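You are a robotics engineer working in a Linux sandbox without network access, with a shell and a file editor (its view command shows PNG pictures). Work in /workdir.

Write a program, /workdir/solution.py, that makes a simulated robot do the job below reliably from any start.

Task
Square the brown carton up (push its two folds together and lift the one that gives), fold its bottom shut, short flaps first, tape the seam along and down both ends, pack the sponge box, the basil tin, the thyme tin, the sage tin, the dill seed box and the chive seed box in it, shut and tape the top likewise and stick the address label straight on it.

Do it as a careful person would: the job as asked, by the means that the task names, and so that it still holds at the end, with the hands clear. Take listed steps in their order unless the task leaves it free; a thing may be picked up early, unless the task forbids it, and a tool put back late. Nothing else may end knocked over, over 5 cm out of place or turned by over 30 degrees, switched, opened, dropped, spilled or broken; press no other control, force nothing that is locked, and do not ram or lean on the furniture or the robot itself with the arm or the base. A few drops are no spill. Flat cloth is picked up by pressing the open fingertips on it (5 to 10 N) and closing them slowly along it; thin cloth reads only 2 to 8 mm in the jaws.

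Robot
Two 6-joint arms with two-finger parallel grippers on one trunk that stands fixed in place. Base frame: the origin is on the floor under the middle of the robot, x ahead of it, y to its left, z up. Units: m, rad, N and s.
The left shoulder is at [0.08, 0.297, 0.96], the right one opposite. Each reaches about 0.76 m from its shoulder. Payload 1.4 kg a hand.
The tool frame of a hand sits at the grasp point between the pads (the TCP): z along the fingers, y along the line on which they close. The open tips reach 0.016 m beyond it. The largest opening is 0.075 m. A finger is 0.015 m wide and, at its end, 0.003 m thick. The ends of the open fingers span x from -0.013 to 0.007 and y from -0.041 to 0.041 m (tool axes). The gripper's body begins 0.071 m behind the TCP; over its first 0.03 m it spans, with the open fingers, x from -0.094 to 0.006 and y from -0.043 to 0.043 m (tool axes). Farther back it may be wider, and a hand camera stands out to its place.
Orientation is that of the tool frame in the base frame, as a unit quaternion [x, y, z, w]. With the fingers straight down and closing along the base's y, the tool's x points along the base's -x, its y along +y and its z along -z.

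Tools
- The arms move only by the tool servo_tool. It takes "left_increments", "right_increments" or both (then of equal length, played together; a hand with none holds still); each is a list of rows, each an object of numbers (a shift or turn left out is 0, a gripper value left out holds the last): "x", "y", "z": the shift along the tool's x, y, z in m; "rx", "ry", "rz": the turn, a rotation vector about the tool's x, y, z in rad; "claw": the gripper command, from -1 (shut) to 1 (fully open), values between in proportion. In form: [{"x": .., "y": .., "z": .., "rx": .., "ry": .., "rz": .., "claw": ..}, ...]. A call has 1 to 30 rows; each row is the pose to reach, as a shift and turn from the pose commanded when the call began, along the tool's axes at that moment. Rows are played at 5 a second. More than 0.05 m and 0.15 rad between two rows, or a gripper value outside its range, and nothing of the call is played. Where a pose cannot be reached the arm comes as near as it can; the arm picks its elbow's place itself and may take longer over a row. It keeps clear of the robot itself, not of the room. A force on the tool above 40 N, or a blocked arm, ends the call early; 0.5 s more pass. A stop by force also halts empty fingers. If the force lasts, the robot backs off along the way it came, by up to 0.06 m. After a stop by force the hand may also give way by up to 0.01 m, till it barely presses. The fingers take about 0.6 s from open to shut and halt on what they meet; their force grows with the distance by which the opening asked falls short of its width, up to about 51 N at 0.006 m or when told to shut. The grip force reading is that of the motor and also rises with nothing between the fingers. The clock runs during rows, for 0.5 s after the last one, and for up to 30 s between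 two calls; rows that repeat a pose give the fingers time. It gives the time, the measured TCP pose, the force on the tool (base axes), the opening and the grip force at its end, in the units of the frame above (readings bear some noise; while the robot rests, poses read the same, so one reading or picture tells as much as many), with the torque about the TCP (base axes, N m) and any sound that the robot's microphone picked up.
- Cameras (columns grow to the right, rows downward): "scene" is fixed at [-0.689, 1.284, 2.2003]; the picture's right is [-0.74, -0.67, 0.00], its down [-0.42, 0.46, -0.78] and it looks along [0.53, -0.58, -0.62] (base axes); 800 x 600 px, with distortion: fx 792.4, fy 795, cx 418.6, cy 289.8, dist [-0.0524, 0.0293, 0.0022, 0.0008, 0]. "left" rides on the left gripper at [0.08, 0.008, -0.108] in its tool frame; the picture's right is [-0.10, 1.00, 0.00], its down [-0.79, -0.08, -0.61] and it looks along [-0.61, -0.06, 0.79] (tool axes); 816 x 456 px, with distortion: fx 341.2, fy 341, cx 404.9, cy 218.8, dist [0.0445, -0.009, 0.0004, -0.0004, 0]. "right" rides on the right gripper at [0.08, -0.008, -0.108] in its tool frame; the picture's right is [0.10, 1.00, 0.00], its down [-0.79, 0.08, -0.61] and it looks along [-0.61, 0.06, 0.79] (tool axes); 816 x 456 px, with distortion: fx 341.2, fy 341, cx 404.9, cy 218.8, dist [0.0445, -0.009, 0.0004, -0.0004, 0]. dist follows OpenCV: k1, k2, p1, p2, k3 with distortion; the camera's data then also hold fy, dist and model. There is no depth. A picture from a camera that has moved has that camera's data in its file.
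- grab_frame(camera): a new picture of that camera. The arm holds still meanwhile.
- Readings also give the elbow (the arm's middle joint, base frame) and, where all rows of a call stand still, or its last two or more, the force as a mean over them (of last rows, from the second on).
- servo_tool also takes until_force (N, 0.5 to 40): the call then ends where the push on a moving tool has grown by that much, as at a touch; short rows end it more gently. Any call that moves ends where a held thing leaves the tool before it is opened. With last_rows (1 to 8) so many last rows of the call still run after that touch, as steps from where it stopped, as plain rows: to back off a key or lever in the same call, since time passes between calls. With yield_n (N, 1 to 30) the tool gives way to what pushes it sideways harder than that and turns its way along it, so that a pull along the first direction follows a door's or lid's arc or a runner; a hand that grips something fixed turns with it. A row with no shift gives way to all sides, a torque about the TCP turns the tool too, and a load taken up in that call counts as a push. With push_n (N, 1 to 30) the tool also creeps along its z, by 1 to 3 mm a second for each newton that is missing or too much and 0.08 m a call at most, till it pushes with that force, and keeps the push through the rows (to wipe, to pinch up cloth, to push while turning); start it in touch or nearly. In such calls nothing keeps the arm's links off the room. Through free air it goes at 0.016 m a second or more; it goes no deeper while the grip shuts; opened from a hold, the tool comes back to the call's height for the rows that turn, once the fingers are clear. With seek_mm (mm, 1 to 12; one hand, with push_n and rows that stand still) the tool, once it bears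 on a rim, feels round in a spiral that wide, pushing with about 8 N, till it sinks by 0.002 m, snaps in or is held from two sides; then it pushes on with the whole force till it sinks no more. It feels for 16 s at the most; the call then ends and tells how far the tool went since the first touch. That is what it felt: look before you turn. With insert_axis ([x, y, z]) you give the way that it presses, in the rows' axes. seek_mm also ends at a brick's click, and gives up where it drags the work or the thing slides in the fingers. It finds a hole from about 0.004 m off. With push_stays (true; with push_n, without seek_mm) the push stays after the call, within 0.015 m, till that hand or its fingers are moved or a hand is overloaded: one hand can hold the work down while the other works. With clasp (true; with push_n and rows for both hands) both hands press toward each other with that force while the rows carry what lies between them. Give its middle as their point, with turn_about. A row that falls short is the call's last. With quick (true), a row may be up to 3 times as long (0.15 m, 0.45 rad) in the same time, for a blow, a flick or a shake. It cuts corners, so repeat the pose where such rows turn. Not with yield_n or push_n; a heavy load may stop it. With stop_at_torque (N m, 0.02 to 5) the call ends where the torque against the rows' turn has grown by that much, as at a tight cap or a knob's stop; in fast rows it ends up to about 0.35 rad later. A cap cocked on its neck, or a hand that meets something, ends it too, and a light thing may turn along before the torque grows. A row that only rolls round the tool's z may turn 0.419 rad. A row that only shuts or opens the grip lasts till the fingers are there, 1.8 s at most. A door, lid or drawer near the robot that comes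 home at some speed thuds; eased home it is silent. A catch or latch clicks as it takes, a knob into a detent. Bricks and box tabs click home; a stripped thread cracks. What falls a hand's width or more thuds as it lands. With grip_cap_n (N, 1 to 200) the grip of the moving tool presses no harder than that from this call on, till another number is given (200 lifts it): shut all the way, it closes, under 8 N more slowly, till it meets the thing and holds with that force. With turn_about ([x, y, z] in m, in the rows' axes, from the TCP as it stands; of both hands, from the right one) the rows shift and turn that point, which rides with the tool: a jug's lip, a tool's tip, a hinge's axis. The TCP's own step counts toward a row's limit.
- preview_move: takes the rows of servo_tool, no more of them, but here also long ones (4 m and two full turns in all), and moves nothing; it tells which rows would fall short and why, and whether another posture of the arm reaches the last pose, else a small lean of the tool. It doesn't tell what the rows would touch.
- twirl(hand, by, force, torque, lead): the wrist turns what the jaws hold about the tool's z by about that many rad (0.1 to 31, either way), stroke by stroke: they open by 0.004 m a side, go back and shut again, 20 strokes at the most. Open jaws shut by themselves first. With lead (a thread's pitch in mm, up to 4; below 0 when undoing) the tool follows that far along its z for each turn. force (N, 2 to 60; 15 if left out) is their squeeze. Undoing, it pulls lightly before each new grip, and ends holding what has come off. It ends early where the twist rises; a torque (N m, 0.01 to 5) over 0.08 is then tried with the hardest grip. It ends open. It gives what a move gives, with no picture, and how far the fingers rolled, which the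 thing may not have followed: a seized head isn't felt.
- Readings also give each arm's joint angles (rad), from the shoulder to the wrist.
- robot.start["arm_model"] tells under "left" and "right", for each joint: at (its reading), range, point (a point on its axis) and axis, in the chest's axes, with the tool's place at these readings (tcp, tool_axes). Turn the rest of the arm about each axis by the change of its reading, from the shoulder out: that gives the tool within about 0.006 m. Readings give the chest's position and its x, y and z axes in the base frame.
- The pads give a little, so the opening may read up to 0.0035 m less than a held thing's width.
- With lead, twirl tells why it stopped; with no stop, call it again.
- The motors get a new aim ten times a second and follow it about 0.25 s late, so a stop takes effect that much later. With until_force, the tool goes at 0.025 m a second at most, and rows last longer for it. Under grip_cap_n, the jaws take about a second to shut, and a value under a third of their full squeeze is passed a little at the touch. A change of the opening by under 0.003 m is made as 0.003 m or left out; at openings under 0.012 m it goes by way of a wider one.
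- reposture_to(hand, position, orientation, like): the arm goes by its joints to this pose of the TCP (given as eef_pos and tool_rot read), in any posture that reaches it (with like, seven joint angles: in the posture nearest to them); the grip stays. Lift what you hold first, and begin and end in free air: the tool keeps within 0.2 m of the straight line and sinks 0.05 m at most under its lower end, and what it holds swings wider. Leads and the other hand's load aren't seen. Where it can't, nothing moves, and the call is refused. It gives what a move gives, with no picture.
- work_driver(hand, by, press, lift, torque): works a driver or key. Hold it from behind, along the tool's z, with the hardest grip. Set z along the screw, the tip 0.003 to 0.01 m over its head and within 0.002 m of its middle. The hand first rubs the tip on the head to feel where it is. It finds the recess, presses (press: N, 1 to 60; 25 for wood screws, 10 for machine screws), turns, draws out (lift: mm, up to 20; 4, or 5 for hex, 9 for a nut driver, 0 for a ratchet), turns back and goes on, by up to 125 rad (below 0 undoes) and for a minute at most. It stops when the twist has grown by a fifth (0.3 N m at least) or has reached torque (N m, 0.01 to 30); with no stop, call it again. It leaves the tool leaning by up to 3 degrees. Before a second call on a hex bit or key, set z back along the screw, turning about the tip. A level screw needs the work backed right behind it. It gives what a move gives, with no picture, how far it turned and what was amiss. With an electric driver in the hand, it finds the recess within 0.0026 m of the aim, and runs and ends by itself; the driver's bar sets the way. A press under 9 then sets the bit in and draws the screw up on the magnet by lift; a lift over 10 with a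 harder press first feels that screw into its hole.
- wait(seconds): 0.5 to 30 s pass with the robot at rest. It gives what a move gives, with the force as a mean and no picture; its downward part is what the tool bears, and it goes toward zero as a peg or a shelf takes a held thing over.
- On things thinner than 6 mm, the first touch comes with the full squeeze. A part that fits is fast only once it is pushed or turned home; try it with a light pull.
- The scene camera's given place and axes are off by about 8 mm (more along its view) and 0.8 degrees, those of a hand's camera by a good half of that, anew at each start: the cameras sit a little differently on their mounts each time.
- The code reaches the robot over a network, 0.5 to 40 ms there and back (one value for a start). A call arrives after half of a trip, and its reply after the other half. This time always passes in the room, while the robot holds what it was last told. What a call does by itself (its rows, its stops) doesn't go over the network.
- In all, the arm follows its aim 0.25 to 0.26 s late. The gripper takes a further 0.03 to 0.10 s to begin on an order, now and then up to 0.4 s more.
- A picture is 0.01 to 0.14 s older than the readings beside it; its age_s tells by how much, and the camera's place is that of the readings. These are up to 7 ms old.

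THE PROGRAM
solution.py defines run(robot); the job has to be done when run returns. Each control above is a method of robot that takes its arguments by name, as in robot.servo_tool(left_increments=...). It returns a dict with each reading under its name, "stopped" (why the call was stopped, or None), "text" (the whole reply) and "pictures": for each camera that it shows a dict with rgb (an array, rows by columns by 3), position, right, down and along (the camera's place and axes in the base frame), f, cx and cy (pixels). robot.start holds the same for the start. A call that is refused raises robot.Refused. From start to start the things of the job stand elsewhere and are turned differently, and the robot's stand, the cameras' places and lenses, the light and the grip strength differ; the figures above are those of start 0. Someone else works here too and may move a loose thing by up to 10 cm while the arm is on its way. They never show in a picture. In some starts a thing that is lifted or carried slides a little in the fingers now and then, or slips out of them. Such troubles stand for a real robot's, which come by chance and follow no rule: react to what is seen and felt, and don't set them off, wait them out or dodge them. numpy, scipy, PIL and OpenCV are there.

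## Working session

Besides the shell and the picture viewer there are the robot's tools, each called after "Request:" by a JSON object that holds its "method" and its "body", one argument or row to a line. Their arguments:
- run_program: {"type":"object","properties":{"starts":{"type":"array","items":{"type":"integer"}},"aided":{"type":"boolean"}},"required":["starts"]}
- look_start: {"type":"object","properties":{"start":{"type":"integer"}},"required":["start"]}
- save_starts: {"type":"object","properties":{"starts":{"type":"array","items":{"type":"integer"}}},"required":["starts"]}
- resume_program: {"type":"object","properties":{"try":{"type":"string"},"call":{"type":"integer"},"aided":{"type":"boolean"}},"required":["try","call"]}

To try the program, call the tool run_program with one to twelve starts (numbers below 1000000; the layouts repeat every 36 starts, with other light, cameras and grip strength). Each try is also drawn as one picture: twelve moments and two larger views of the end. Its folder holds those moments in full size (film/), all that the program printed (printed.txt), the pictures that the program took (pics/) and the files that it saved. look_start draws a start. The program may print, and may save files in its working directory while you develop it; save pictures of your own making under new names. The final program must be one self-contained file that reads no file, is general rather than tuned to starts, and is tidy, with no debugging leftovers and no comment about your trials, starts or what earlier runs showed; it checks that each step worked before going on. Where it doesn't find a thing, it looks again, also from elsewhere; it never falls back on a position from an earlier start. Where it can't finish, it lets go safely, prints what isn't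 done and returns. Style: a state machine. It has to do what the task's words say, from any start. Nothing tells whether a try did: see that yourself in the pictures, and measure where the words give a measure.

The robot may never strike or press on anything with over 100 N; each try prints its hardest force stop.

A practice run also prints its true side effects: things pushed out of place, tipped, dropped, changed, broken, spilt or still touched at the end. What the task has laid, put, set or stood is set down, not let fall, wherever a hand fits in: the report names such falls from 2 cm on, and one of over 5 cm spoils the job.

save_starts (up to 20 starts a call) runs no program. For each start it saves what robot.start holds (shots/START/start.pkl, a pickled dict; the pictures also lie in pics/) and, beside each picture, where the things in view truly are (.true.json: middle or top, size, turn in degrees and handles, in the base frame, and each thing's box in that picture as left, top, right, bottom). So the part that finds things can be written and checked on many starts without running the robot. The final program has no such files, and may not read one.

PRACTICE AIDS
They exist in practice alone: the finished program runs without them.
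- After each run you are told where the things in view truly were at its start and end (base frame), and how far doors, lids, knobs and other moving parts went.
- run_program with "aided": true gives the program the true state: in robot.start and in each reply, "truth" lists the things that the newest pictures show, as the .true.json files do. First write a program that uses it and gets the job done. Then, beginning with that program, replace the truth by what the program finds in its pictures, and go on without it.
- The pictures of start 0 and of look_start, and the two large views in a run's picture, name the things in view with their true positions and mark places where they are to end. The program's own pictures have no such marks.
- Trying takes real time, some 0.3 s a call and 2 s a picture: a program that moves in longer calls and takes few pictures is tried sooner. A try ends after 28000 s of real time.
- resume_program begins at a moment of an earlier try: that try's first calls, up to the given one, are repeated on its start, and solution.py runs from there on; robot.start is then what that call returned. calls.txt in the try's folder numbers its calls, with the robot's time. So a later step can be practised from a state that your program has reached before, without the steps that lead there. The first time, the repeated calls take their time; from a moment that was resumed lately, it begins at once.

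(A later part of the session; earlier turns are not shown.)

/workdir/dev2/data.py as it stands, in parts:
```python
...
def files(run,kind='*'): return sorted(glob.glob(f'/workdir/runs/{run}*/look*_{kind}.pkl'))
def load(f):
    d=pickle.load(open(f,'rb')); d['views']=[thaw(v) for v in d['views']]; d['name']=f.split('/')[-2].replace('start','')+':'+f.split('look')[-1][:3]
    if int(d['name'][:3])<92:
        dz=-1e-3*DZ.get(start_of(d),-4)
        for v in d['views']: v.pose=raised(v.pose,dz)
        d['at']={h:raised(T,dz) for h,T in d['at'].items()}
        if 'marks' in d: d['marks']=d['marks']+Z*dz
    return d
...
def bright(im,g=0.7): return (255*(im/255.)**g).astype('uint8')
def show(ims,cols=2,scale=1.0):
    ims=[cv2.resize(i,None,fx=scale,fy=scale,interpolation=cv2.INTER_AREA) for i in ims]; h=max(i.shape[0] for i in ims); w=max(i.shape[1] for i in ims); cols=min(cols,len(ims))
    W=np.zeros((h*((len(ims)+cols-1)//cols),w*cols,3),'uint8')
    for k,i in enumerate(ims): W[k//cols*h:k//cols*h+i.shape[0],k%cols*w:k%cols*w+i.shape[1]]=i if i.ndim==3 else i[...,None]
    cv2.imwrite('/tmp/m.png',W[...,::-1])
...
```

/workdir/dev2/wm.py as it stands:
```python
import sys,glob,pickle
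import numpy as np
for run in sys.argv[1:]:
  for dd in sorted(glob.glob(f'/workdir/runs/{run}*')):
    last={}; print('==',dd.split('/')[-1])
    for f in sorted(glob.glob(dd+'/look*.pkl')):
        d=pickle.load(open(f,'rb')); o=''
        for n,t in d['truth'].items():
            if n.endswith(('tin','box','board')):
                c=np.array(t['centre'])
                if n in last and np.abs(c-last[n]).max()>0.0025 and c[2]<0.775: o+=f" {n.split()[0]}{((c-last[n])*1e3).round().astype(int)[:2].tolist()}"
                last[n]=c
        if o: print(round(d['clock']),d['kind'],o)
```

Request:
{"method": "run_program", "body": {
  "starts": [75,45,41,40,42],
  "aided": true
}}

```text
start 75: the program ran to its end; ended at 2224 s after 872 calls; force stops 0; side effects: none; picture: runs/115_start75/film.png
truly, at the start (base frame, m): brown carton middle [0.525, 0.048, 0.742], turned -98.0 degrees; sponge box middle [0.591, 0.283, 0.77], turned 180.0 degrees; brown carton inside top [0.481, 0.054, 0.818], turned -98.0 degrees; basil tin middle [0.502, 0.458, 0.765], turned 169.0 degrees; thyme tin middle [0.498, 0.37, 0.765], turned 177.0 degrees; sage tin middle [0.494, 0.282, 0.765], turned -175.0 degrees; dill seed box middle [0.599, 0.455, 0.761], turned 175.0 degrees; chive seed box middle [0.596, 0.373, 0.761], turned 177.0 degrees; address label middle [0.5, -0.455, 0.824], turned -86.0 degrees; brown carton back bottom flap middle [0.418, -0.089, 0.751], turned to 0.0 degrees (shut 90.0, open 0.0); brown carton right bottom flap middle [0.417, -0.124, 0.744], turned to -0.0 degrees (shut 90.0, open 0.0); brown carton front bottom flap middle [0.437, 0.06, 0.742], turned to 0.0 degrees (shut 90.0, open 0.0); brown carton left bottom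 flap middle [0.446, 0.094, 0.748], turned to 0.0 degrees (shut 90.0, open 0.0); brown carton back wall middle [0.506, -0.1, 0.751], turned to 178.0 degrees (shut 90.0, open 0.0); brown carton left wall middle [0.53, 0.083, 0.748], turned to 2.0 degrees (shut 90.0, open 0.0); brown carton back top flap middle [0.594, -0.112, 0.751], turned to 0.0 degrees (shut 90.0, open 0.0)
truly, at the end (base frame, m): brown carton middle [0.55, -0.055, 0.792], turned -79.0 degrees; address label middle [0.442, -0.084, 0.846], turned 11.0 degrees; green tape gun middle [0.485, -0.323, 0.778], turned 5.0 degrees; brown carton right top flap middle [0.488, -0.145, 0.839], turned to 90.5 degrees (shut 90.0, open 0.0); brown carton right wall middle [0.497, -0.182, 0.792], turned to 87.4 degrees (shut 90.0, open 0.0); tape board middle [0.5, -0.387, 0.744], turned -86.0 degrees; brown carton back top flap middle [0.438, -0.083, 0.843], turned to 90.1 degrees (shut 90.0, open 0.0); label feeder middle [0.526, -0.453, 0.786], turned -86.0 degrees; brown carton back wall middle [0.4, -0.091, 0.793], turned to 92.6 degrees (shut 90.0, open 0.0); brown carton front top flap middle [0.512, -0.062, 0.843], turned to 90.2 degrees (shut 90.0, open 0.0); goods board middle [0.548, 0.368, 0.744], turned 177.0 degrees; brown carton left top flap middle [0.462, 0.0, 0.837], turned to 93.8 degrees (shut 90.0, open 0.0); brown carton left wall middle [0.453, 0.037, 0.792], turned to 87.4 degrees (shut 90.0, open 0.0)
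truly, parts that move: brown carton back bottom flap turns from 90 (shut) to 0 (open) degrees: 0 at the start, -3.4 to 90.4 on the way, 90 at the end; brown carton right bottom flap turns from 90 (shut) to 0 (open) degrees: -0 at the start, -0 to 155.3 on the way, 89.7 at the end; brown carton front bottom flap turns from 90 (shut) to 0 (open) degrees: 0 at the start, -1.5 to 90.4 on the way, 89.9 at the end; brown carton left bottom flap turns from 90 (shut) to 0 (open) degrees: 0 at the start, 0 to 155.9 on the way, 89.7 at the end; brown carton back wall turns from 90 (shut) to 0 (open) degrees: 178 at the start, 45 to 178 on the way, 92.6 at the end; brown carton left wall turns from 90 (shut) to 0 (open) degrees: 2 at the start, 2 to 115.7 on the way, 87.4 at the end; brown carton back top flap turns from 90 (shut) to 0 (open) degrees: 0 at the start, -8.3 to 90.4 on the way, 90.1 at the end; brown carton left top flap turns from 90 (shut) to 0 (open) degrees: 0 at the start, 0 to 156.4 on the way, 93.8 at the end
SURVEY 0; OPEN 154; SQUARE 275; STAND 336; FOLD_SHORT 397; FOLD_LONG 446; TAPE 602; CHECK_TAPE 823; TURN 878; PACK 963; Trying to pack the goods: the carton seems to have been moved.
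  at 1237 pack:2308 stow:2382 confirm_carton:1412
FOLD_SHORT 1543; FOLD_LONG 1719; TAPE 1840; CHECK_TAPE 2040; RETURN_GUN 2093; LABEL 2120; DONE 2212; END DONE 2224 cpu 339

start 45: the program ran to its end; ended at 2104 s after 839 calls; force stops 0; side effects: none; picture: runs/115_start45/film.png
truly, at the start (base frame, m): brown carton middle [0.512, 0.008, 0.742], turned -86.0 degrees; sponge box middle [0.456, 0.397, 0.77], turned 2.0 degrees; brown carton inside top [0.468, 0.005, 0.818], turned -86.0 degrees; basil tin middle [0.551, 0.226, 0.765], turned -9.0 degrees; thyme tin middle [0.552, 0.314, 0.765], turned -1.0 degrees; sage tin middle [0.553, 0.402, 0.765], turned 7.0 degrees; dill seed box middle [0.453, 0.225, 0.761], turned -3.0 degrees; chive seed box middle [0.454, 0.307, 0.761], turned -1.0 degrees; address label middle [0.577, -0.497, 0.824], turned -97.0 degrees; brown carton front bottom flap middle [0.424, 0.002, 0.742], turned to 0.0 degrees (shut 90.0, open 0.0); brown carton left bottom flap middle [0.425, 0.037, 0.748], turned to 0.0 degrees (shut 90.0, open 0.0); brown carton back bottom flap middle [0.435, -0.148, 0.751], turned to 0.0 degrees (shut 90.0, open 0.0); brown carton right bottom flap middle [0.442, -0.183, 0.744], turned to -0.0 degrees (shut 90.0, open 0.0); brown carton left wall middle [0.509, 0.043, 0.748], turned to 2.0 degrees (shut 90.0, open 0.0); brown carton back wall middle [0.524, -0.141, 0.751], turned to 178.0 degrees (shut 90.0, open 0.0); brown carton left top flap middle [0.594, 0.05, 0.748], turned to 0.0 degrees (shut 90.0, open 0.0)
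truly, at the end (base frame, m): brown carton middle [0.569, -0.011, 0.792], turned -79.0 degrees; address label middle [0.462, -0.037, 0.845], turned 12.0 degrees; brown carton right top flap middle [0.507, -0.102, 0.838], turned to 91.8 degrees (shut 90.0, open 0.0); brown carton right wall middle [0.515, -0.139, 0.792], turned to 87.4 degrees (shut 90.0, open 0.0); brown carton back top flap middle [0.457, -0.04, 0.843], turned to 90.1 degrees (shut 90.0, open 0.0); brown carton back wall middle [0.419, -0.047, 0.792], turned to 92.6 degrees (shut 90.0, open 0.0); goods board middle [0.502, 0.314, 0.744], turned -1.0 degrees; green tape gun middle [0.598, -0.365, 0.778], turned -6.0 degrees; tape board middle [0.59, -0.431, 0.744], turned -97.0 degrees; label feeder middle [0.603, -0.501, 0.786], turned -97.0 degrees; brown carton front top flap middle [0.531, -0.019, 0.843], turned to 90.1 degrees (shut 90.0, open 0.0); brown carton left top flap middle [0.482, 0.043, 0.837], turned to 92.9 degrees (shut 90.0, open 0.0)
truly, parts that move: brown carton front bottom flap turns from 90 (shut) to 0 (open) degrees: 0 at the start, -1.5 to 90.4 on the way, 90 at the end; brown carton left bottom flap turns from 90 (shut) to 0 (open) degrees: 0 at the start, -0.8 to 152 on the way, 89.7 at the end; brown carton back bottom flap turns from 90 (shut) to 0 (open) degrees: 0 at the start, -3.2 to 90.4 on the way, 90 at the end; brown carton right bottom flap turns from 90 (shut) to 0 (open) degrees: -0 at the start, -0.1 to 157.3 on the way, 89.7 at the end; brown carton left wall turns from 90 (shut) to 0 (open) degrees: 2 at the start, 2 to 116.9 on the way, 87.4 at the end; brown carton back wall turns from 90 (shut) to 0 (open) degrees: 178 at the start, 45 to 178 on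 the way, 92.6 at the end; brown carton left top flap turns from 90 (shut) to 0 (open) degrees: 0 at the start, 0 to 155.1 on the way, 92.9 at the end; brown carton back top flap turns from 90 (shut) to 0 (open) degrees: 0 at the start, -7.9 to 90.4 on the way, 90.1 at the end
SURVEY 0; OPEN 153; SQUARE 330; STAND 388; FOLD_SHORT 442; FOLD_LONG 532; TAPE 687; CHECK_TAPE 894; TURN 945; PACK 1031; Trying to pack the goods: what the hand is to take has been moved.
  at 1280 pack:2307 pick:2329 come_over:1961
FOLD_SHORT 1502; FOLD_LONG 1631; TAPE 1747; CHECK_TAPE 1933; RETURN_GUN 1980; LABEL 2005; DONE 2093; END DONE 2104 cpu 324

start 41: the program ran to its end; ended at 1981 s after 777 calls; force stops 0; side effects: none; picture: runs/115_start41/film.png
truly, at the start (base frame, m): sponge box middle [0.41, 0.459, 0.77], turned 69.0 degrees; brown carton inside top [0.475, 0.158, 0.818], turned -109.0 degrees; basil tin middle [0.605, 0.482, 0.765], turned 59.0 degrees; thyme tin middle [0.524, 0.517, 0.765], turned 67.0 degrees; sage tin middle [0.443, 0.551, 0.765], turned 75.0 degrees; dill seed box middle [0.569, 0.392, 0.761], turned 64.0 degrees; chive seed box middle [0.493, 0.424, 0.761], turned 67.0 degrees; address label middle [0.562, -0.358, 0.824], turned -85.0 degrees; brown carton back bottom flap middle [0.385, 0.031, 0.751], turned to 0.0 degrees (shut 90.0, open 0.0); brown carton right bottom flap middle [0.377, -0.004, 0.744], turned to -0.0 degrees (shut 90.0, open 0.0); goods board middle [0.504, 0.471, 0.744], turned 67.0 degrees; brown carton back wall middle [0.469, 0.002, 0.751], turned to 178.0 degrees (shut 90.0, open 0.0); brown carton front bottom flap middle [0.433, 0.173, 0.742], turned to 0.0 degrees (shut 90.0, open 0.0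); brown carton left bottom flap middle [0.448, 0.205, 0.748], turned to 0.0 degrees (shut 90.0, open 0.0); brown carton back top flap middle [0.553, -0.026, 0.751], turned to 0.0 degrees (shut 90.0, open 0.0); brown carton left wall middle [0.529, 0.177, 0.748], turned to 2.0 degrees (shut 90.0, open 0.0)
truly, at the end (base frame, m): brown carton middle [0.506, 0.138, 0.792], turned -79.0 degrees; address label middle [0.395, 0.111, 0.846], turned 11.0 degrees; brown carton left wall middle [0.409, 0.23, 0.792], turned to 87.4 degrees (shut 90.0, open 0.0); goods board middle [0.504, 0.471, 0.744], turned 67.0 degrees; label feeder middle [0.589, -0.356, 0.786], turned -85.0 degrees; brown carton left top flap middle [0.418, 0.193, 0.837], turned to 93.1 degrees (shut 90.0, open 0.0); tape board middle [0.562, -0.29, 0.744], turned -85.0 degrees; green tape gun middle [0.553, -0.224, 0.778], turned 5.0 degrees; brown carton left bottom flap middle [0.418, 0.193, 0.745], turned to 89.7 degrees (shut 90.0, open 0.0); brown carton back top flap middle [0.394, 0.11, 0.843], turned to 90.0 degrees (shut 90.0, open 0.0); brown carton front top flap middle [0.468, 0.131, 0.843], turned to 90.3 degrees (shut 90.0, open 0.0); brown carton right wall middle [0.453, 0.011, 0.792], turned to 87.4 degrees (shut 90.0, open 0.0); brown carton back wall middle [0.356, 0.102, 0.792], turned to 92.6 degrees (shut 90.0, open 0.0); brown carton right top flap middle [0.444, 0.048, 0.839], turned to 90.9 degrees (shut 90.0, open 0.0)
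truly, parts that move: brown carton back bottom flap turns from 90 (shut) to 0 (open) degrees: 0 at the start, -1.5 to 90.4 on the way, 90 at the end; brown carton right bottom flap turns from 90 (shut) to 0 (open) degrees: -0 at the start, -0 to 156.5 on the way, 89.7 at the end; brown carton back wall turns from 90 (shut) to 0 (open) degrees: 178 at the start, 45 to 178 on the way, 92.6 at the end; brown carton front bottom flap turns from 90 (shut) to 0 (open) degrees: 0 at the start, -1.5 to 90.4 on the way, 90 at the end; brown carton left bottom flap turns from 90 (shut) to 0 (open) degrees: 0 at the start, 0 to 150.4 on the way, 89.7 at the end; brown carton back top flap turns from 90 (shut) to 0 (open) degrees: 0 at the start, -8.6 to 90.4 on the way, 90 at the end; brown carton left wall turns from 90 (shut) to 0 (open) degrees: 2 at the start, 2 to 116 on the way, 87.4 at the end; brown carton left top flap turns from 90 (shut) to 0 (open) degrees: 0 at the start, 0 to 154.5 on the way, 93.1 at the end
SURVEY 0; OPEN 157; SQUARE 291; STAND 350; FOLD_SHORT 409; FOLD_LONG 461; TAPE 576; CHECK_TAPE 783; TURN 841; PACK 933; Trying to pack the goods: what the hand is to take has been moved.
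  at 1174 pack:2307 pick:2329 come_over:1961
FOLD_SHORT 1360; FOLD_LONG 1503; TAPE 1602; CHECK_TAPE 1808; RETURN_GUN 1857; LABEL 1883; DONE 1969; END DONE 1980 cpu 322

start 40: the program ran to its end; ended at 1580 s after 659 calls; force stops 0; side effects: none; picture: runs/115_start40/film.png
truly, at the start (base frame, m): brown carton middle [0.435, 0.112, 0.742], turned -74.0 degrees; sponge box middle [0.45, 0.359, 0.77], turned 88.0 degrees; brown carton inside top [0.392, 0.1, 0.818], turned -74.0 degrees; basil tin middle [0.626, 0.444, 0.765], turned 78.0 degrees; thyme tin middle [0.538, 0.45, 0.765], turned 86.0 degrees; sage tin middle [0.451, 0.456, 0.765], turned 94.0 degrees; dill seed box middle [0.621, 0.347, 0.761], turned 83.0 degrees; chive seed box middle [0.54, 0.353, 0.761], turned 86.0 degrees; address label middle [0.489, -0.423, 0.824], turned -78.0 degrees; brown carton back bottom flap middle [0.39, -0.056, 0.751], turned to 0.0 degrees (shut 90.0, open 0.0); brown carton front bottom flap middle [0.349, 0.088, 0.742], turned to 0.0 degrees (shut 90.0, open 0.0); brown carton left bottom flap middle [0.343, 0.123, 0.748], turned to 0.0 degrees (shut 90.0, open 0.0); brown carton back wall middle [0.476, -0.032, 0.751], turned to 178.0 degrees (shut 90.0, open 0.0); brown carton left wall middle [0.425, 0.146, 0.748], turned to 2.0 degrees (shut 90.0, open 0.0); brown carton back top flap middle [0.561, -0.008, 0.751], turned to 0.0 degrees (shut 90.0, open 0.0); brown carton front top flap middle [0.52, 0.137, 0.742], turned to 0.0 degrees (shut 90.0, open 0.0)
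truly, at the end (base frame, m): brown carton middle [0.431, 0.028, 0.792], turned -96.0 degrees; sponge box middle [0.315, 0.043, 0.767], turned -94.0 degrees; brown carton inside top [0.355, 0.036, 0.748], turned -96.0 degrees; basil tin middle [0.448, 0.382, 0.765], turned 59.0 degrees; thyme tin middle [0.538, 0.45, 0.765], turned 86.0 degrees; sage tin middle [0.451, 0.456, 0.765], turned 94.0 degrees; dill seed box middle [0.621, 0.347, 0.761], turned 83.0 degrees; chive seed box middle [0.54, 0.353, 0.761], turned 86.0 degrees; address label middle [0.489, -0.423, 0.824], turned -78.0 degrees; green tape gun middle [0.455, -0.293, 0.778], turned 13.0 degrees; brown carton right top flap middle [0.344, -0.079, 0.877], turned to -0.0 degrees (shut 90.0, open 0.0); tape board middle [0.479, -0.356, 0.744], turned -78.0 degrees; label feeder middle [0.515, -0.417, 0.786], turned -78.0 degrees; brown carton right wall middle [0.343, -0.079, 0.792], turned to 87.4 degrees (shut 90.0, open 0.0); brown carton left top flap middle [0.366, 0.144, 0.877], turned to 0.0 degrees (shut 90.0, open 0.0); goods board middle [0.535, 0.4, 0.744], turned 86.0 degrees
truly, parts that move: brown carton back bottom flap turns from 90 (shut) to 0 (open) degrees: 0 at the start, -9.3 to 90.4 on the way, 90.1 at the end; brown carton front bottom flap turns from 90 (shut) to 0 (open) degrees: 0 at the start, -10.1 to 90.4 on the way, 90.2 at the end; brown carton left bottom flap turns from 90 (shut) to 0 (open) degrees: 0 at the start, 0 to 151.2 on the way, 89.9 at the end; brown carton back wall turns from 90 (shut) to 0 (open) degrees: 178 at the start, 45 to 178 on the way, 92.6 at the end; brown carton left wall turns from 90 (shut) to 0 (open) degrees: 2 at the start, 2 to 115.5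 on the way, 87.4 at the end; brown carton back top flap turns from 90 (shut) to 0 (open) degrees: 0 at the start, 0 to 1.3 on the way, 1.3 at the end; brown carton front top flap turns from 90 (shut) to 0 (open) degrees: 0 at the start, -1.3 to 0.7 on the way, -1.3 at the end; brown carton left top flap turns from 90 (shut) to 0 (open) degrees: 0 at the start, 0 to 0 on the way, 0 at the end
SURVEY 0; OPEN 159; SQUARE 286; STAND 344; FOLD_SHORT 396; FOLD_LONG 496; TAPE 620; CHECK_TAPE 824; TURN 876; PACK 961; Trying to pack the goods: the hand missed the basil tin.
  at 1103 pack:2307 pick:2335
Trying to pack the goods: the hand did not come over what it is to take.
  at 1206 pack:2307 pick:2329 come_over:1962
Trying to pack the goods: the hand did not come over what it is to take.
  at 1266 pack:2307 pick:2329 come_over:1962
Trying to pack the goods: the hand did not come over what it is to take.
  at 1333 pack:2307 pick:2329 come_over:1962
Trying to pack the goods: the hand did not come over what it is to take.
  at 1401 pack:2307 pick:2329 come_over:1962
Trying to pack the goods: the hand did not come over what it is to take.
  at 1467 pack:2307 pick:2329 come_over:1962
Trying to pack the goods: the hand did not come over what it is to take.
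  at 1533 pack:2307 pick:2329 come_over:1962
END PACK 1580 cpu 292

start 42: the program ran to its end; ended at 2159 s after 869 calls; force stops 1, the hardest at 40 N; side effects: none; picture: runs/115_start42/film.png
truly, at the start (base frame, m): brown carton middle [0.433, 0.125, 0.742], turned -88.0 degrees; sponge box middle [0.555, 0.354, 0.77], turned -162.0 degrees; brown carton inside top [0.389, 0.123, 0.818], turned -88.0 degrees; basil tin middle [0.415, 0.49, 0.765], turned -172.0 degrees; thyme tin middle [0.439, 0.406, 0.765], turned -164.0 degrees; sage tin middle [0.463, 0.321, 0.765], turned -156.0 degrees; dill seed box middle [0.508, 0.519, 0.761], turned -167.0 degrees; chive seed box middle [0.53, 0.44, 0.761], turned -164.0 degrees; address label middle [0.459, -0.379, 0.824], turned -87.0 degrees; brown carton back bottom flap middle [0.351, -0.029, 0.751], turned to 0.0 degrees (shut 90.0, open 0.0); brown carton front bottom flap middle [0.345, 0.121, 0.742], turned to 0.0 degrees (shut 90.0, open 0.0); brown carton back wall middle [0.44, -0.025, 0.751], turned to 178.0 degrees (shut 90.0, open 0.0); brown carton left bottom flap middle [0.347, 0.156, 0.748], turned to 0.0 degrees (shut 90.0, open 0.0); goods board middle [0.487, 0.42, 0.744], turned -164.0 degrees; brown carton left wall middle [0.432, 0.16, 0.748], turned to 2.0 degrees (shut 90.0, open 0.0); brown carton back top flap middle [0.529, -0.021, 0.751], turned to 0.0 degrees (shut 90.0, open 0.0)
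truly, at the end (base frame, m): brown carton middle [0.55, 0.038, 0.792], turned -79.0 degrees; address label middle [0.468, -0.256, 0.803], turned 12.0 degrees; label feeder middle [0.488, -0.378, 0.786], turned -86.0 degrees; green tape gun middle [0.454, -0.246, 0.778], turned 3.0 degrees; tape board middle [0.462, -0.311, 0.744], turned -87.0 degrees; goods board middle [0.487, 0.42, 0.744], turned -164.0 degrees; brown carton right wall middle [0.497, -0.09, 0.792], turned to 87.4 degrees (shut 90.0, open 0.0); brown carton right top flap middle [0.488, -0.053, 0.839], turned to 89.9 degrees (shut 90.0, open 0.0); brown carton back top flap middle [0.438, 0.009, 0.843], turned to 90.1 degrees (shut 90.0, open 0.0); brown carton back wall middle [0.401, 0.001, 0.792], turned to 92.6 degrees (shut 90.0, open 0.0); brown carton left wall middle [0.453, 0.129, 0.792], turned to 87.4 degrees (shut 90.0, open 0.0); brown carton front top flap middle [0.513, 0.03, 0.843], turned to 90.2 degrees (shut 90.0, open 0.0); brown carton left top flap middle [0.462, 0.092, 0.839], turned to 90.0 degrees (shut 90.0, open 0.0)
truly, parts that move: brown carton back bottom flap turns from 90 (shut) to 0 (open) degrees: 0 at the start, -1.9 to 90.4 on the way, 90 at the end; brown carton front bottom flap turns from 90 (shut) to 0 (open) degrees: 0 at the start, -1.5 to 90.4 on the way, 90 at the end; brown carton back wall turns from 90 (shut) to 0 (open) degrees: 178 at the start, 45 to 178 on the way, 92.6 at the end; brown carton left bottom flap turns from 90 (shut) to 0 (open) degrees: 0 at the start, 0 to 151.1 on the way, 89.7 at the end; brown carton left wall turns from 90 (shut) to 0 (open) degrees: 2 at the start, 2 to 116.2 on the way, 87.4 at the end; brown carton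 back top flap turns from 90 (shut) to 0 (open) degrees: 0 at the start, -8.7 to 90.3 on the way, 90.1 at the end; brown carton left top flap turns from 90 (shut) to 0 (open) degrees: 0 at the start, 0 to 149.8 on the way, 90 at the end; brown carton front top flap turns from 90 (shut) to 0 (open) degrees: 0 at the start, -9.2 to 90.3 on the way, 90.2 at the end
SURVEY 0; OPEN 157; SQUARE 251; STAND 310; FOLD_SHORT 370; FOLD_LONG 419; TAPE 534; CHECK_TAPE 737; TURN 787; PACK 876; FOLD_SHORT 1269; FOLD_LONG 1400; TAPE 1511; solution.py:632: RuntimeWarning: overflow encountered in multiply
  return np.minimum(4 * np.array(maps), 255).astype('uint8')
CHECK_TAPE 1683; RETURN_GUN 1730; LABEL 1754; Trying to stick the label on: a hand met something.
  at 1778 label:2413 grip:2478 grip:412
Trying to stick the label on: the label is not to be seen.
  at 1805 label:2408 find_label:1491
Trying to stick the label on: the hand missed the label.
  at 1866 label:2415 lay_label:2427 find_hanging_label:1503
[slip 1908 label] Trying to stick the label on: the hand missed the label.
  at 1927 label:2415 lay_label:2427 find_hanging_label:1503
Trying to stick the label on: the hand missed the label.
  at 1987 label:2415 lay_label:2427 find_hanging_label:1503
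Trying to stick the label on: the label is not to be seen.
  at 2016 label:2408 find_label:1491
Trying to stick the label on: the hand missed the label.
  at 2078 label:2415 lay_label:2427 find_hanging_label:1503
Trying to stick the label on: the hand missed the label.
  at 2135 label:2415 lay_label:2427 find_hanging_label:1503
END LABEL 2159 cpu 326
```

```bash
cd /workdir; cat dev2/ls.sh; bash dev2/ls.sh 115_start40 1020 1270 200 | sed -E 's/\|gun[^|]*\|?//; s/label \[[^]]*\] -?[0-9]+ [0-9.]+//' | cut -c1-200
```

```text
# ls.sh RUN from to : squaring log
awk -v a=$2 -v b=$3 '$1>=a && $1<=b' /workdir/runs/$1/log.txt | grep -vE ' look:| confirm ' | sed -E 's/[lrbf][TB]-?[0-9]+ //g; s/[rb]W[0-9]+ //g; s/\|(label|gun) \[[^]]*\] -?[0-9]+ [0-9]+//g; s/w0//g; s/open_up|break_open//; s/\|carton //; s/, /,/g; s/share.*TUBE//; s/\[ *-?[0-9]+\.[^]]*\]//2g' | cut -c1-${4:-135}
1020.6 pick:2329 lW87 [0.431,0.028,0.792] -96 90   l[447,360,838]F[-5,-2,0]w75 r[331,-329,964]F[-1,0,-1]w75
1020.6 # ware n1 share 0.70 cpu 1 sponge box moved [-1,-1,3] ERR [0,5] 0 
1022.8 pick:2329 lW87 [0.431,0.028,0.792] -96 90   l[446,362,808]F[-2,0,1]w75 r[332,-329,964]F[-2,0,0]w75
1022.8 # ware n1 share 0.74 cpu 1 sponge box moved [2,0,0] ERR [1,5] 1 
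1025.2 pick:2331 lW87 [0.431,0.028,0.792] -96 90   l[445,363,779]F[-1,0,1]w75 r[332,-329,964]F[-1,0,-1]w75
1028.4 pick:2332 lW87 [0.431,0.028,0.792] -96 90   l[446,363,778]F[0,1,2]w51 r[332,-329,964]F[-1,0,0]w75
1029.7 pick:2338 lW87 [0.431,0.028,0.792] -96 90   l[443,362,837]F[-4,-2,-2]w51 r[332,-329,964]F[-1,0,-1]w75
1038.6 stow:2381 lW87 [0.431,0.028,0.792] -96 90   l[353,53,969]F[0,0,1]w51 r[332,-329,964]F[-1,0,0]w75
1042.1 stow:2384 lW87 [0.431,0.028,0.792] -96 90  l[355,50,844]F[0,0,1]w51 r[332,-329,964]F[0,1,0]w75
1044.7 stow:2385 lW87 [0.431,0.028,0.792] -96 90  l[343,37,780]F[2,-5,2]w51 r[332,-329,964]F[0,1,-1]w75
1047.2 stow:2387 lW87 [0.431,0.028,0.792] -96 90  l[342,37,780]F[0,0,1]w60 r[332,-329,964]F[1,0,0]w75
1049.4 stow:2388 lW87 [0.431,0.028,0.792] -96 90  l[353,52,842]F[-3,5,-1]w60 r[332,-329,964]F[-1,0,0]w75
1051.3 stow:2390 lW87 [0.431,0.028,0.792] -96 90  l[352,53,842]F[2,-1,0] r[332,-329,964]F[0,0,0]w75
1056.8 stow:2391 [0.431,0.028,0.792] -96 90  l[352,38,818]F[-4,4,0] r[332,-329,964]F[-1,1,0]w75
1059.2 stow:2395 lW87 [0.431,0.028,0.792] -96 90   l[352,54,969]F[3,-4,2] r[332,-329,964]F[0,0,0]w75
1076.1 # carton n2 share 0.47 cpu 3 UPRIGHT [0.351 0.033] yaw -5 open 88  dz 2 vs guess [0,2,0] ERR [-4,0,1]  87  
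1076.1 # STATE pack 0
1083.1 pack:2301 lW87 [0.431,0.028,0.792] -96 90   l[279,180,981]F[-1,-1,1]w75 r[329,-329,964]F[-4,0,-2]w75
1091.0 pick:2329 [0.431,0.028,0.792] -96 90   l[620,446,828]F[-6,0,0]w72 r[329,-329,964]F[-3,1,-1]w75
1091.0 # ware n1 share 0.45 cpu 1 basil tin moved [-3,0,0] ERR [-1,6] 0 
1093.0 pick:2329 [0.431,0.028,0.792] -96 90   l[621,445,800]F[-1,1,2]w72 r[329,-330,964]F[-2,0,-1]w75
1093.0 # ware n1 share 0.46 cpu 1 basil tin moved [0,1,0] ERR [-1,6] 0 
1095.3 pick:2331 [0.431,0.028,0.792] -96 90   l[620,443,769]F[0,0,2]w72 r[329,-330,964]F[-2,1,-1]w75
1101.2 pick:2332 [0.431,0.028,0.792] -96 90   l[625,448,773]F[5,1,4] r[329,-330,964]F[-2,0,-1]w75
1103.1 pick:2334 [0.431,0.028,0.792] -96 90   l[619,445,768]F[2,0,1]w72 r[329,-330,964]F[-1,1,0]w75
1103.1 # TROUBLE the hand missed the basil tin
1104.5 back_off:538 [0.431,0.028,0.792] -96 90   l[611,441,806]F[4,1,-1]w72 r[329,-330,964]F[-1,0,0]w75
1105.9 back_off:538 [0.431,0.028,0.792] -96 90   l[613,442,845]F[-1,-1,-2]w72 r[329,-330,964]F[-1,0,0]w75
1119.3 # carton n2 share 0.40 cpu 3 UPRIGHT [0.351 0.033] yaw -5 open 88  dz 3 vs guess [0,0,0] ERR [-4,0,1]  87  
1119.3 # STATE pack 1
1126.4 pack:2301 lW87 [0.431,0.028,0.792] -96 90   l[279,182,979]F[2,0,0]w72 r[330,-328,963]F[-3,2,-2]w75
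1131.7 # wares n2 share 0.59 cpu 3  
1139.5 pick:2329 [0.431,0.028,0.792] -96 90   l[653,446,829]F[-9,-1,0]w72 r[330,-328,963]F[-2,0,-1]w75
1139.5 # ware n1 share 0.54 cpu 1 basil tin moved [-3,3,0] ERR [-1,7] 0 
1141.6 pick:2329 [0.431,0.028,0.792] -96 90   l[649,445,799]F[0,0,2]w72 r[330,-328,963]F[-2,0,-1]w75
1141.6 # ware n1 share 0.53 cpu 1 basil tin moved [-1,-1,0] ERR [-1,6] 0 
1143.9 pick:2331 [0.431,0.028,0.792] -96 90   l[650,445,769]F[-3,0,1]w72 r[330,-328,963]F[-2,0,0]w75
1147.1 pick:2332 [0.431,0.028,0.792] -96 90   l[650,446,768]F[0,0,0]w49 r[330,-328,963]F[-1,-1,0]w75
1148.3 pick:2338 [0.431,0.028,0.792] -96 90   l[649,445,823]F[-6,-1,-1]w49 r[330,-329,963]F[-1,0,0]w75
1151.3 put_ware:2358 lW87 [0.431,0.028,0.792] -96 90   l[439,380,826]F[5,1,-2]w49 r[330,-328,963]F[-2,0,0]w75
1153.2 put_ware:2359 lW87 [0.431,0.028,0.792] -96 90   l[443,382,772]F[-1,0,4]w49 r[330,-328,963]F[-1,0,0]w75
1155.4 release_ware:2365 lW87 [0.431,0.028,0.792] -96 90   l[443,382,772]F[1,1,2]w72 r[330,-329,963]F[-1,0,-1]w75
1156.6 release_ware:2366 lW87 [0.431,0.028,0.792] -96 90   l[440,381,820]F[1,-1,-2]w72 r[330,-329,963]F[0,0,0]w75
1156.6 # STATE pack 2
1157.7 pack:2301 lW87 [0.431,0.028,0.792] -96 90   l[440,381,820]F[1,0,-3]w72 r[330,-329,963]F[-1,1,1]w75
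1167.4 # wares n2 share 0.66 cpu 3  
1172.7 pick:2329 lW87 [0.431,0.028,0.792] -96 90   l[442,380,828]F[-4,-2,1]w72 r[330,-329,963]F[0,0,0]w75
1177.9 # ware n2 share 0.62 cpu 1 basil tin moved [3,-2,0] ERR [0,6] 0 
1181.9 pick:2329 lW87 [0.431,0.028,0.792] -96 90   l[444,383,828]F[-6,-3,0]w72 r[330,-329,963]F[0,0,0]w75
1187.2 # ware n2 share 0.62 cpu 1 basil tin moved [1,-1,0] ERR [1,6] 0 
1191.2 pick:2329 lW87 [0.431,0.028,0.792] -96 90   l[444,385,829]F[-5,-2,1]w72 r[330,-329,963]F[1,0,0]w75
1196.5 # ware n2 share 0.59 cpu 1 basil tin moved [-1,0,0] ERR [0,6] 0 
1200.5 pick:2329 lW87 [0.431,0.028,0.792] -96 90   l[444,382,828]F[-7,-2,0]w72 r[330,-329,963]F[0,0,-1]w75
1206.1 # ware n2 share 0.59 cpu 1 basil tin moved [0,0,0] ERR [0,6] 0 
1206.1 # TROUBLE the hand did not come over what it is to take
1215.2 # carton n2 share 0.45 cpu 3 UPRIGHT [0.349 0.032] yaw -5 open 87  dz 2 vs guess [-1,-1,0] ERR [-5,-1,1]  87  
1215.2 # STATE pack 3
1222.3 pack:2301 lW87 [0.431,0.028,0.792] -96 90   l[279,183,980]F[0,0,-1]w75 r[329,-327,964]F[-4,0,-2]w75
1227.6 # wares n2 share 0.68 cpu 3  
1239.6 pick:2329 lW87 [0.431,0.028,0.792] -96 90   l[443,382,828]F[0,0,0]w72 r[330,-327,964]F[-1,-1,-1]w75
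1243.9 # ware n2 share 0.53 cpu 1 basil tin moved [-1,1,0] ERR [-1,7] 0 
1246.9 pick:2329 lW87 [0.431,0.028,0.792] -96 90   l[442,384,828]F[-4,0,1]w72 r[330,-327,964]F[1,0,0]w75
1251.2 # ware n2 share 0.51 cpu 1 basil tin moved [0,-1,0] ERR [-1,6] 0 
1254.2 pick:2329 lW87 [0.431,0.028,0.792] -96 90   l[444,384,829]F[-4,0,0]w72 r[330,-327,964]F[0,0,0]w75
1258.5 # ware n2 share 0.51 cpu 1 basil tin moved [-1,0,0] ERR [-1,6] 0 
1261.5 pick:2329 lW87 [0.431,0.028,0.792] -96 90   l[443,382,828]F[-4,0,0]w72 r[330,-327,964]F[0,0,0]w75
1265.8 # ware n2 share 0.57 cpu 1 basil tin moved [0,0,0] ERR [-1,6] 0 
1265.8 # TROUBLE the hand did not come over what it is to take
```

```bash
cd /workdir && cat src/f_eyes.py
```

```text
# ------------------------------------------------------------------ looking

# Where anything may be until the table has been seen.
UNSEEN = {'unseen things': (pose((0.65, 0, TABLE)), vec(0.42, 0.8, 0.1)),
          'unseen poster': (pose((0.8, 0.05, TABLE), Ry(POSTER_LEAN)), vec(0.2, 0.42, 0.5)),
          'unseen wall': (pose((0.5, -0.68, 1.2)), vec(1, 0.2, 1))}
REST = {LEFT: pose((0.29, 0.46, 0.99), Rz(0.4) @ DOWN), RIGHT: pose((0.33, -0.33, 0.98), Rz(0.7) @ DOWN)}


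class Eyes:
    """Takes the hands' cameras to where they can see a thing, and tells the bench where it is."""

    def __init__(self, rig, bench):
        self.rig, self.bench = rig, bench
        self.sight, self.doubted = None, pose()

    def snap(self, hand):
        rig = self.rig
        picture = rig.picture(hand)
        return View(picture, hand, rig.joints(hand), rig.errors[hand], rig.width(hand), rig.parts(OTHER[hand]))

    def vantage(self, hand, centre, distance, azimuth, elevation):
        """A free pose in which the hand's camera sees a point from about this far, this side and this high."""
        rig, back = self.rig, inv(camera_mount(hand))
        other, now = rig.standing(OTHER[hand]), inverse(hand, rig.aim[hand])[0]
        changes = grid(rad(range(-75, 76, 15)), rad(range(-24, 25, 12)), (-0.15, 0, 0.15), rad(range(-75, 76, 25)))
        found = []
        for cost, (turn, rise, far, roll) in sorted(zip(norm(changes * (1, 1.3, 2, 0.4), axis=1), changes.tolist())):
            if found and cost > min(found)[0]:
                break
            R = Rz(azimuth + turn) @ Ry(-elevation - rise)
            T = pose(centre + R[:, 0] * distance * (1 + far), axes(-R[:, 0], R[:, 1]) @ Rz(roll) @ Rx(-0.15)) @ back
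            q = inverse(hand, T)[0]
            if rig.margin(hand, T) > 0.05 and rig.clearance(hand, q, JAW, other=other) > 0.035:
                found.append((cost + 0.5 * norm((q - now) * LEVERS), len(found), T))
        return min(found)[2] if found else None

    def look(self, centre, distance, ways):
        """Pictures of a point by {hand: (azimuth, elevation)}, with the azimuth counted toward the hand's side."""
        for hand in ways:
            self.rig.back_off(hand)
        for hand, (azimuth, elevation) in ways.items():
            T = self.vantage(hand, centre, distance, SIDE[hand] * rad(azimuth), rad(elevation))
            try:
                if T is not None:
                    self.rig.travel(hand, T, JAW, dwell=2)
            except Trouble:
                self.rig.back_off(hand)
        return [self.snap(hand) for hand in ways]

    def tour(self, hand, count):
        """Pictures of the leaflet behind the work, from postures as different as there is room for."""
        rig, postures, views = self.rig, [], []
        other, mount = rig.standing(OTHER[hand]), camera_mount(hand)
        while len(postures) < count:
            place = rig.random.uniform((0.3, -0.12, 0.88), (0.55, 0.4, 1.1)) * (1, SIDE[hand], 1)
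            T = pose(place, rot(rig.random.normal(0, 0.5, 3)) @ Ry(-0.45) @ DOWN)
            (q, margin), C = inverse(hand, T), T @ mount
            if margin > 0.15 and unit((0.66, 0.05, 0.8) - C[:3, 3]) @ C[:3, 2] > 0.88 and rig.clearance(hand, q, other=other) > 0.05:
                postures.append(q)
        while postures:
            q = postures.pop(int(norm(postures - rig.joints(hand), axis=1).argmin()))
            with contextlib.suppress(Trouble):
                rig.travel(hand, forward(hand, q), dwell=2)
                views.append(self.snap(hand))
        return views

    def calibrate(self, aside):
        """Look the table over with both hands and learn the arms' errors; gives the views of the table and the marks seen."""
        rig, table, views = self.rig, [], []
        rig.obstacles.update(UNSEEN)
        rig.travel(RIGHT, REST[RIGHT])
        for hand, side in SIDE.items():
            for across, azimuth, elevation in ((0.37, 180, 65), (0.37, 235, 50), (0.2, 180, 55), (0.02, 180, 62), (0.02, 125, 55)):
                table += self.look(vec(0.47, across * side, TABLE), 0.4, {hand: (azimuth + aside, elevation)})
            views += self.tour(hand, 18)
            rig.travel(hand, REST[hand])
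        errors, marks = adjust(table + views, find_tracks(table + views))
        rig.calibrate(errors)
        return table, marks

    def survey(self, aside):
        self.furnish(*self.calibrate(aside))
        self.bench.forget('unseen')

    def furnish(self, views, marks):
        """Find the things on the table, and correct the arms' height by how high they seem to lie."""
        rig, bench = self.rig, self.bench
        sweep = carton_fit(Carton(standing_at(0.46, 0.07, 0)), views).swept(0.2, 0.6, 6)
        flat = best(fit.polished([0.01, 0.01, 0.05, 0.01] + [1e-6] * 5) for fit in sweep)
        gun = gun_in(views[3:9], standing_at(0.48, -0.3, 0), 0.25, height=0.01)
        if min(flat.share, gun.share + 0.05) < 0.35:
            raise Trouble('the carton or the tape gun is not to be seen')
        lift = -(2 * flat.values[3] + gun.values[3]) / 3
        rig.calibrate([rig.errors[hand] + lift * np.eye(15)[8] for hand in HANDS])
        for view in views:
            view.pose = raised(view.pose, lift)
        poster, tray = poster_in(views, marks + Z * lift), tray_in(views, (0.48, 0.37), 0.25)
        bench.set_poster(standing_at(*poster.values[:3]))
        bench.set_tray(standing_at(*tray.values[:3]))
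        bench.set_station(standing_at(*gun.values[:3], GUN_HEIGHT))
        bench.set_gun(bench.station)
        bench.set_carton(carton_of(flat))
        bench.stands_on_table(*bench.carton.box)

    def find_carton(self, azimuth=135, elevation=45):
        """Look at the carton from both sides, and again from farther off if it is not where it should be."""
        bench = self.bench
        for farther, turn, rise in ((0, 0, 0), (0.03, 20, 12), (0.08, -15, 8), (0.12, 35, 20)):
            guess, (middle, half) = bench.carton, bench.carton.box
            ways = {hand: (azimuth + turn + side * deg(yaw_of(middle)) / 2, elevation + rise) for hand, side in SIDE.items()}
            views = self.look(middle[:3, 3], max(0.36, 0.3 + 0.8 * half[2]) + farther, ways)
            for reach in 0.04, 0.13 + farther:
                self.sight = carton_in(views, bench.cartons, reach)
                if self.sight.share > 0.33:
                    bench.set_carton(carton_of(self.sight))
                    if apart(bench.carton.place, guess.place)[0] < 0.06:
                        return bench.carton
                    break
        raise Trouble('the carton is not to be seen')

    def confirm_carton(self, hands):
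        """Someone may have moved the carton while the hands were on their way; a place that stood such a doubt is trusted."""
        carton, sizes = self.bench.carton, [0.004, 0.004, 0.02, 0.002, 0.02] + [0.03] * 4
        guess = carton_fit(carton, [self.snap(hand) for hand in hands])
        here = guess.polished(sizes)
        if here.share < 0.3 and apart(carton.place, self.doubted)[0] > 0.01:
            there = best(fit.polished(sizes) for fit in guess.swept(0.11, 0.35, 4, width=7))
            moved = carton_of(there)
            if there.share > max(0.25, here.share + 0.1) and there.merit > here.merit + 100 and apart(moved.place, carton.place)[0] > 0.012:
                self.bench.set_carton(moved, carton)
                self.doubted = carton.place
                raise Trouble('the carton seems to have been moved')

    def contrast(self, points, normal, offset):
        """How much warmer and brighter the carton was last seen at some points than beside them; all is in its crease's frame."""
        B = raised(carton_of(self.sight).crease, self.sight.values[3])
        here, beside = (shades(self.sight, apply(B, places), B[:3, :3] @ normal) for places in (points, points + offset))
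        return here - beside

    def taped(self, side, depth):
        """How well the tape's edges show so far down one of the carton's ends: tape is warmer than card, or it gleams."""
        edges = [self.contrast(grid([0.015 * half], [side * END], vec(-0.003, 0, 0.003) - depth), Y * side, 0.019 * half * X) for half in (-1, 1)]
        warmer, brighter = np.concatenate(edges, 1).mean(2)
        return np.fmax.reduce(np.fmax(warmer + brighter, brighter / 2))

    def sees_bare_end(self):
        self.find_carton(azimuth=105, elevation=30)
        return any(self.taped(side, depth) < 0.12 for side in (-1, 1) for depth in (0.012, 0.032))

    def sees_label_on_carton(self):
        spots = apply(LABEL_PLACE, grid((-0.04, -0.02, 0, 0.02, 0.04), (0, 0.02), [0]))
        return (np.fmin.reduce(self.contrast(spots, Z, spots * (-2, 0, 0))[0]) < -0.2).sum() >= 4

    def search(self, hand, place):
        """Pictures in which to look for a thing, and how far from its place: from where the hand is, then from farther and farther."""
        yield [self.snap(hand)], 0.13
        for distance, azimuth in ((0.26, 180), (0.32, 130), (0.38, 220)):
            yield self.look(place[:3, 3], distance, {hand: (azimuth, 65)}), 0.6 * distance

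    def find_gun(self):
        for views, reach in self.search(RIGHT, self.bench.gun):
            fit = gun_in(views, self.bench.gun, reach)
            if fit.share > 0.4:
                self.bench.set_gun(standing_at(*fit.values[:3], GUN_HEIGHT))
                return self.bench.gun
        raise Trouble('the tape gun is not to be seen')

    def find_hold(self, hold, trusting):
        """How the gun sits in the right hand, where it may have slid; on trust it sits as it was taken."""
        G, slides = self.rig.at(RIGHT) @ inv(hold), np.arange(-0.018, 0.007, 0.006)

        def slid(values):
            return pose((values[0], values[3], values[1]), Ry(values[2]))

        fit = held_in([self.snap(hand) for hand in HANDS], lambda values: [(solid, G @ slid(values) @ T) for solid, T in GUN_PARTS],
                      grid(slides, slides, [0], [0]), (0.005, 0.005, 0.03, 0.001))
        if fit.share > 0.4:
            return inv(slid(fit.values * (1, 1, 1, 0) - (0.003, 0.002, 0, 0))) @ hold
        if not trusting:
            raise Trouble('the tape gun does not sit well in the hand')
        return hold

    def spot_ware(self, ware, views, reach):
        """Whether these views show a ware; of the yaws that it looks alike in, it keeps the nearest to its last one."""
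        last = self.bench.wares[ware.name]
        fit = ware_in(views, ware, last[:2, 3], reach, self.bench.tray)
        if fit is None or fit.share < 0.33:
            return False
        middle = fit.model(fit.values * (1, 1, 1, 0))[0][1]
        turn = 0 if ware.round else wrap(yaw_of(middle) - yaw_of(last), np.pi)
        self.bench.set_ware(ware, pose(middle[:3, 3], Rz(yaw_of(last) + turn)))
        return True

    def find_wares(self, wares):
        views = [view for azimuth in (150, 210) for view in self.look(self.bench.tray[:3, 3], 0.27, {LEFT: (azimuth, 70)})]
        for ware in wares:
            self.spot_ware(ware, views, 0.13)

    def find_ware(self, ware):
        if any(self.spot_ware(ware, *found) for found in self.search(LEFT, self.bench.wares[ware.name])):
            return self.bench.wares[ware.name]
        raise Trouble(f'the {ware.name} is not to be seen')

    def find_label(self):
        guess = self.bench.station @ LABEL_ON_FEEDER
        for azimuth, elevation in ((190, 60), (215, 70), (170, 75)):
            views = self.look(guess[:3, 3], 0.22, {RIGHT: (azimuth, elevation)})
            fit = fitted(rigid([(SHEET, pose())], guess[2, 3] - TABLE), views, [(*guess[:2, 3], yaw_of(guess))], 0.04, 0.2)
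            if fit.share > 0.5:
                return standing_at(*fit.values[:3], guess[2, 3])
        raise Trouble('the label is not to be seen')

    def find_hanging_label(self, B):
        """How to shift the crease's frame so that the label, hanging over the carton, comes down in its place."""
        end = raised(LABEL_PLACE, 0.035) @ pose(X * LABEL[0])

        def model(values):
            return [(SHEET, B @ end @ pose((*values[:2], values[3]), Ry(values[4]) @ Rz(values[2])) @ pose(-X * LABEL[0]))]

        starts = grid((-0.012, 0, 0.012), np.linspace(-0.016, 0.016, 5), (-0.15, 0, 0.15), (-0.01, 0, 0.01), [rad(52)])
        fit = held_in([self.snap(LEFT)], model, starts, (0.005, 0.005, 0.05, 0.005, 0.05))
        if fit.share < 0.38:
            raise Trouble('the hand missed the label')
        return end @ inv(standing_at(*fit.values[:3], 0)) @ inv(end)
```

```bash
cd /workdir && dev2/py dev2/wm.py 115_start40; cat > /tmp/v1.py <<'E'
from data import *
fs=[f for f in files('115_start40','ware')]
ds=[load(f) for f in fs[2:9]]
for d in ds: print(d['name'],d['clock'],len(d['views']),d['args'][0])
ims=[]
for d in ds[:2]+ds[4:5]:
    ims+= [bright(v.rgb) for v in d['views']]
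show(ims,2,0.8)
E
dev2/py /tmp/v1.py; grep -n "def ware_in" -A32 src/e_zmodels.py
```

```text
== 115_start40
1076 carton  sponge[-42, -15]
1119 carton  basil[30, 0]
1167 wares  basil[-208, -62]
115_40:044 1091.0 1 basil tin
115_40:045 1093.0 1 basil tin
115_40:048 1139.5 1 basil tin
115_40:049 1141.6 1 basil tin
115_40:051 1177.9 2 basil tin
115_40:052 1187.2 2 basil tin
115_40:053 1196.5 2 basil tin
338:def ware_in(views, ware, near, reach, tray):
339-    """The best fit of a ware, on the tray or off it, or None if nothing has its colour."""
340-    fits, sizes = [], (0.005, 0.005, 0.1, 0.002)
341-    for x, y, _ in spotted(views, [(ware.tint, Z * (0.009 + 0.7 * ware.size[2]))], near, reach, count=2):
342-        for base in {0.009 * (box_distance(vec((x, y, TRAY_TOP)), tray, TRAY)[0] < rim) for rim in (0.0001, 0.02)}:
343-            for yaw in [0] if ware.round else rad(range(0, 360, 45)):
344-                fits += Fit(rigid(ware_parts(ware), base), (x, y, yaw, 0), views).swept(0.03, 0 if ware.round else 0.45, 3)
345-    fits = sorted((fit.polished(sizes) for fit in fits), key=lambda fit: -fit.merit)
346-    return best(fit.refined(sizes) for fit in fits[:6]) if fits else None
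347-
348-
349-def shades(fit, points, normal):
350-    """The warmth and the brightness that each view shows at points on a face of the shape; nan where they are hidden."""
351-    shape, found = fit.model(fit.values), []
352-    for view in fit.views:
353-        eye, pixels = view.pose[:3, 3], view.project(points)
354-        rays = points - eye
355-        seen = lookup(view.free[None], 0, pixels) & (first_hits(shape, eye, rays)[0] > 0.97) & (-rays @ normal > 0.3 * norm(rays, axis=1))
356-        red, green, blue = np.log(lookup(np.moveaxis(cv2.blur(view.rgb, (3, 3)), 2, 0), [[0], [1], [2]], pixels) + 5.0)
357-        found.append(np.where(seen, [red - blue, (red + green + blue) / 3], np.nan))
358-    return np.stack(found, 1)
359-
360-
```

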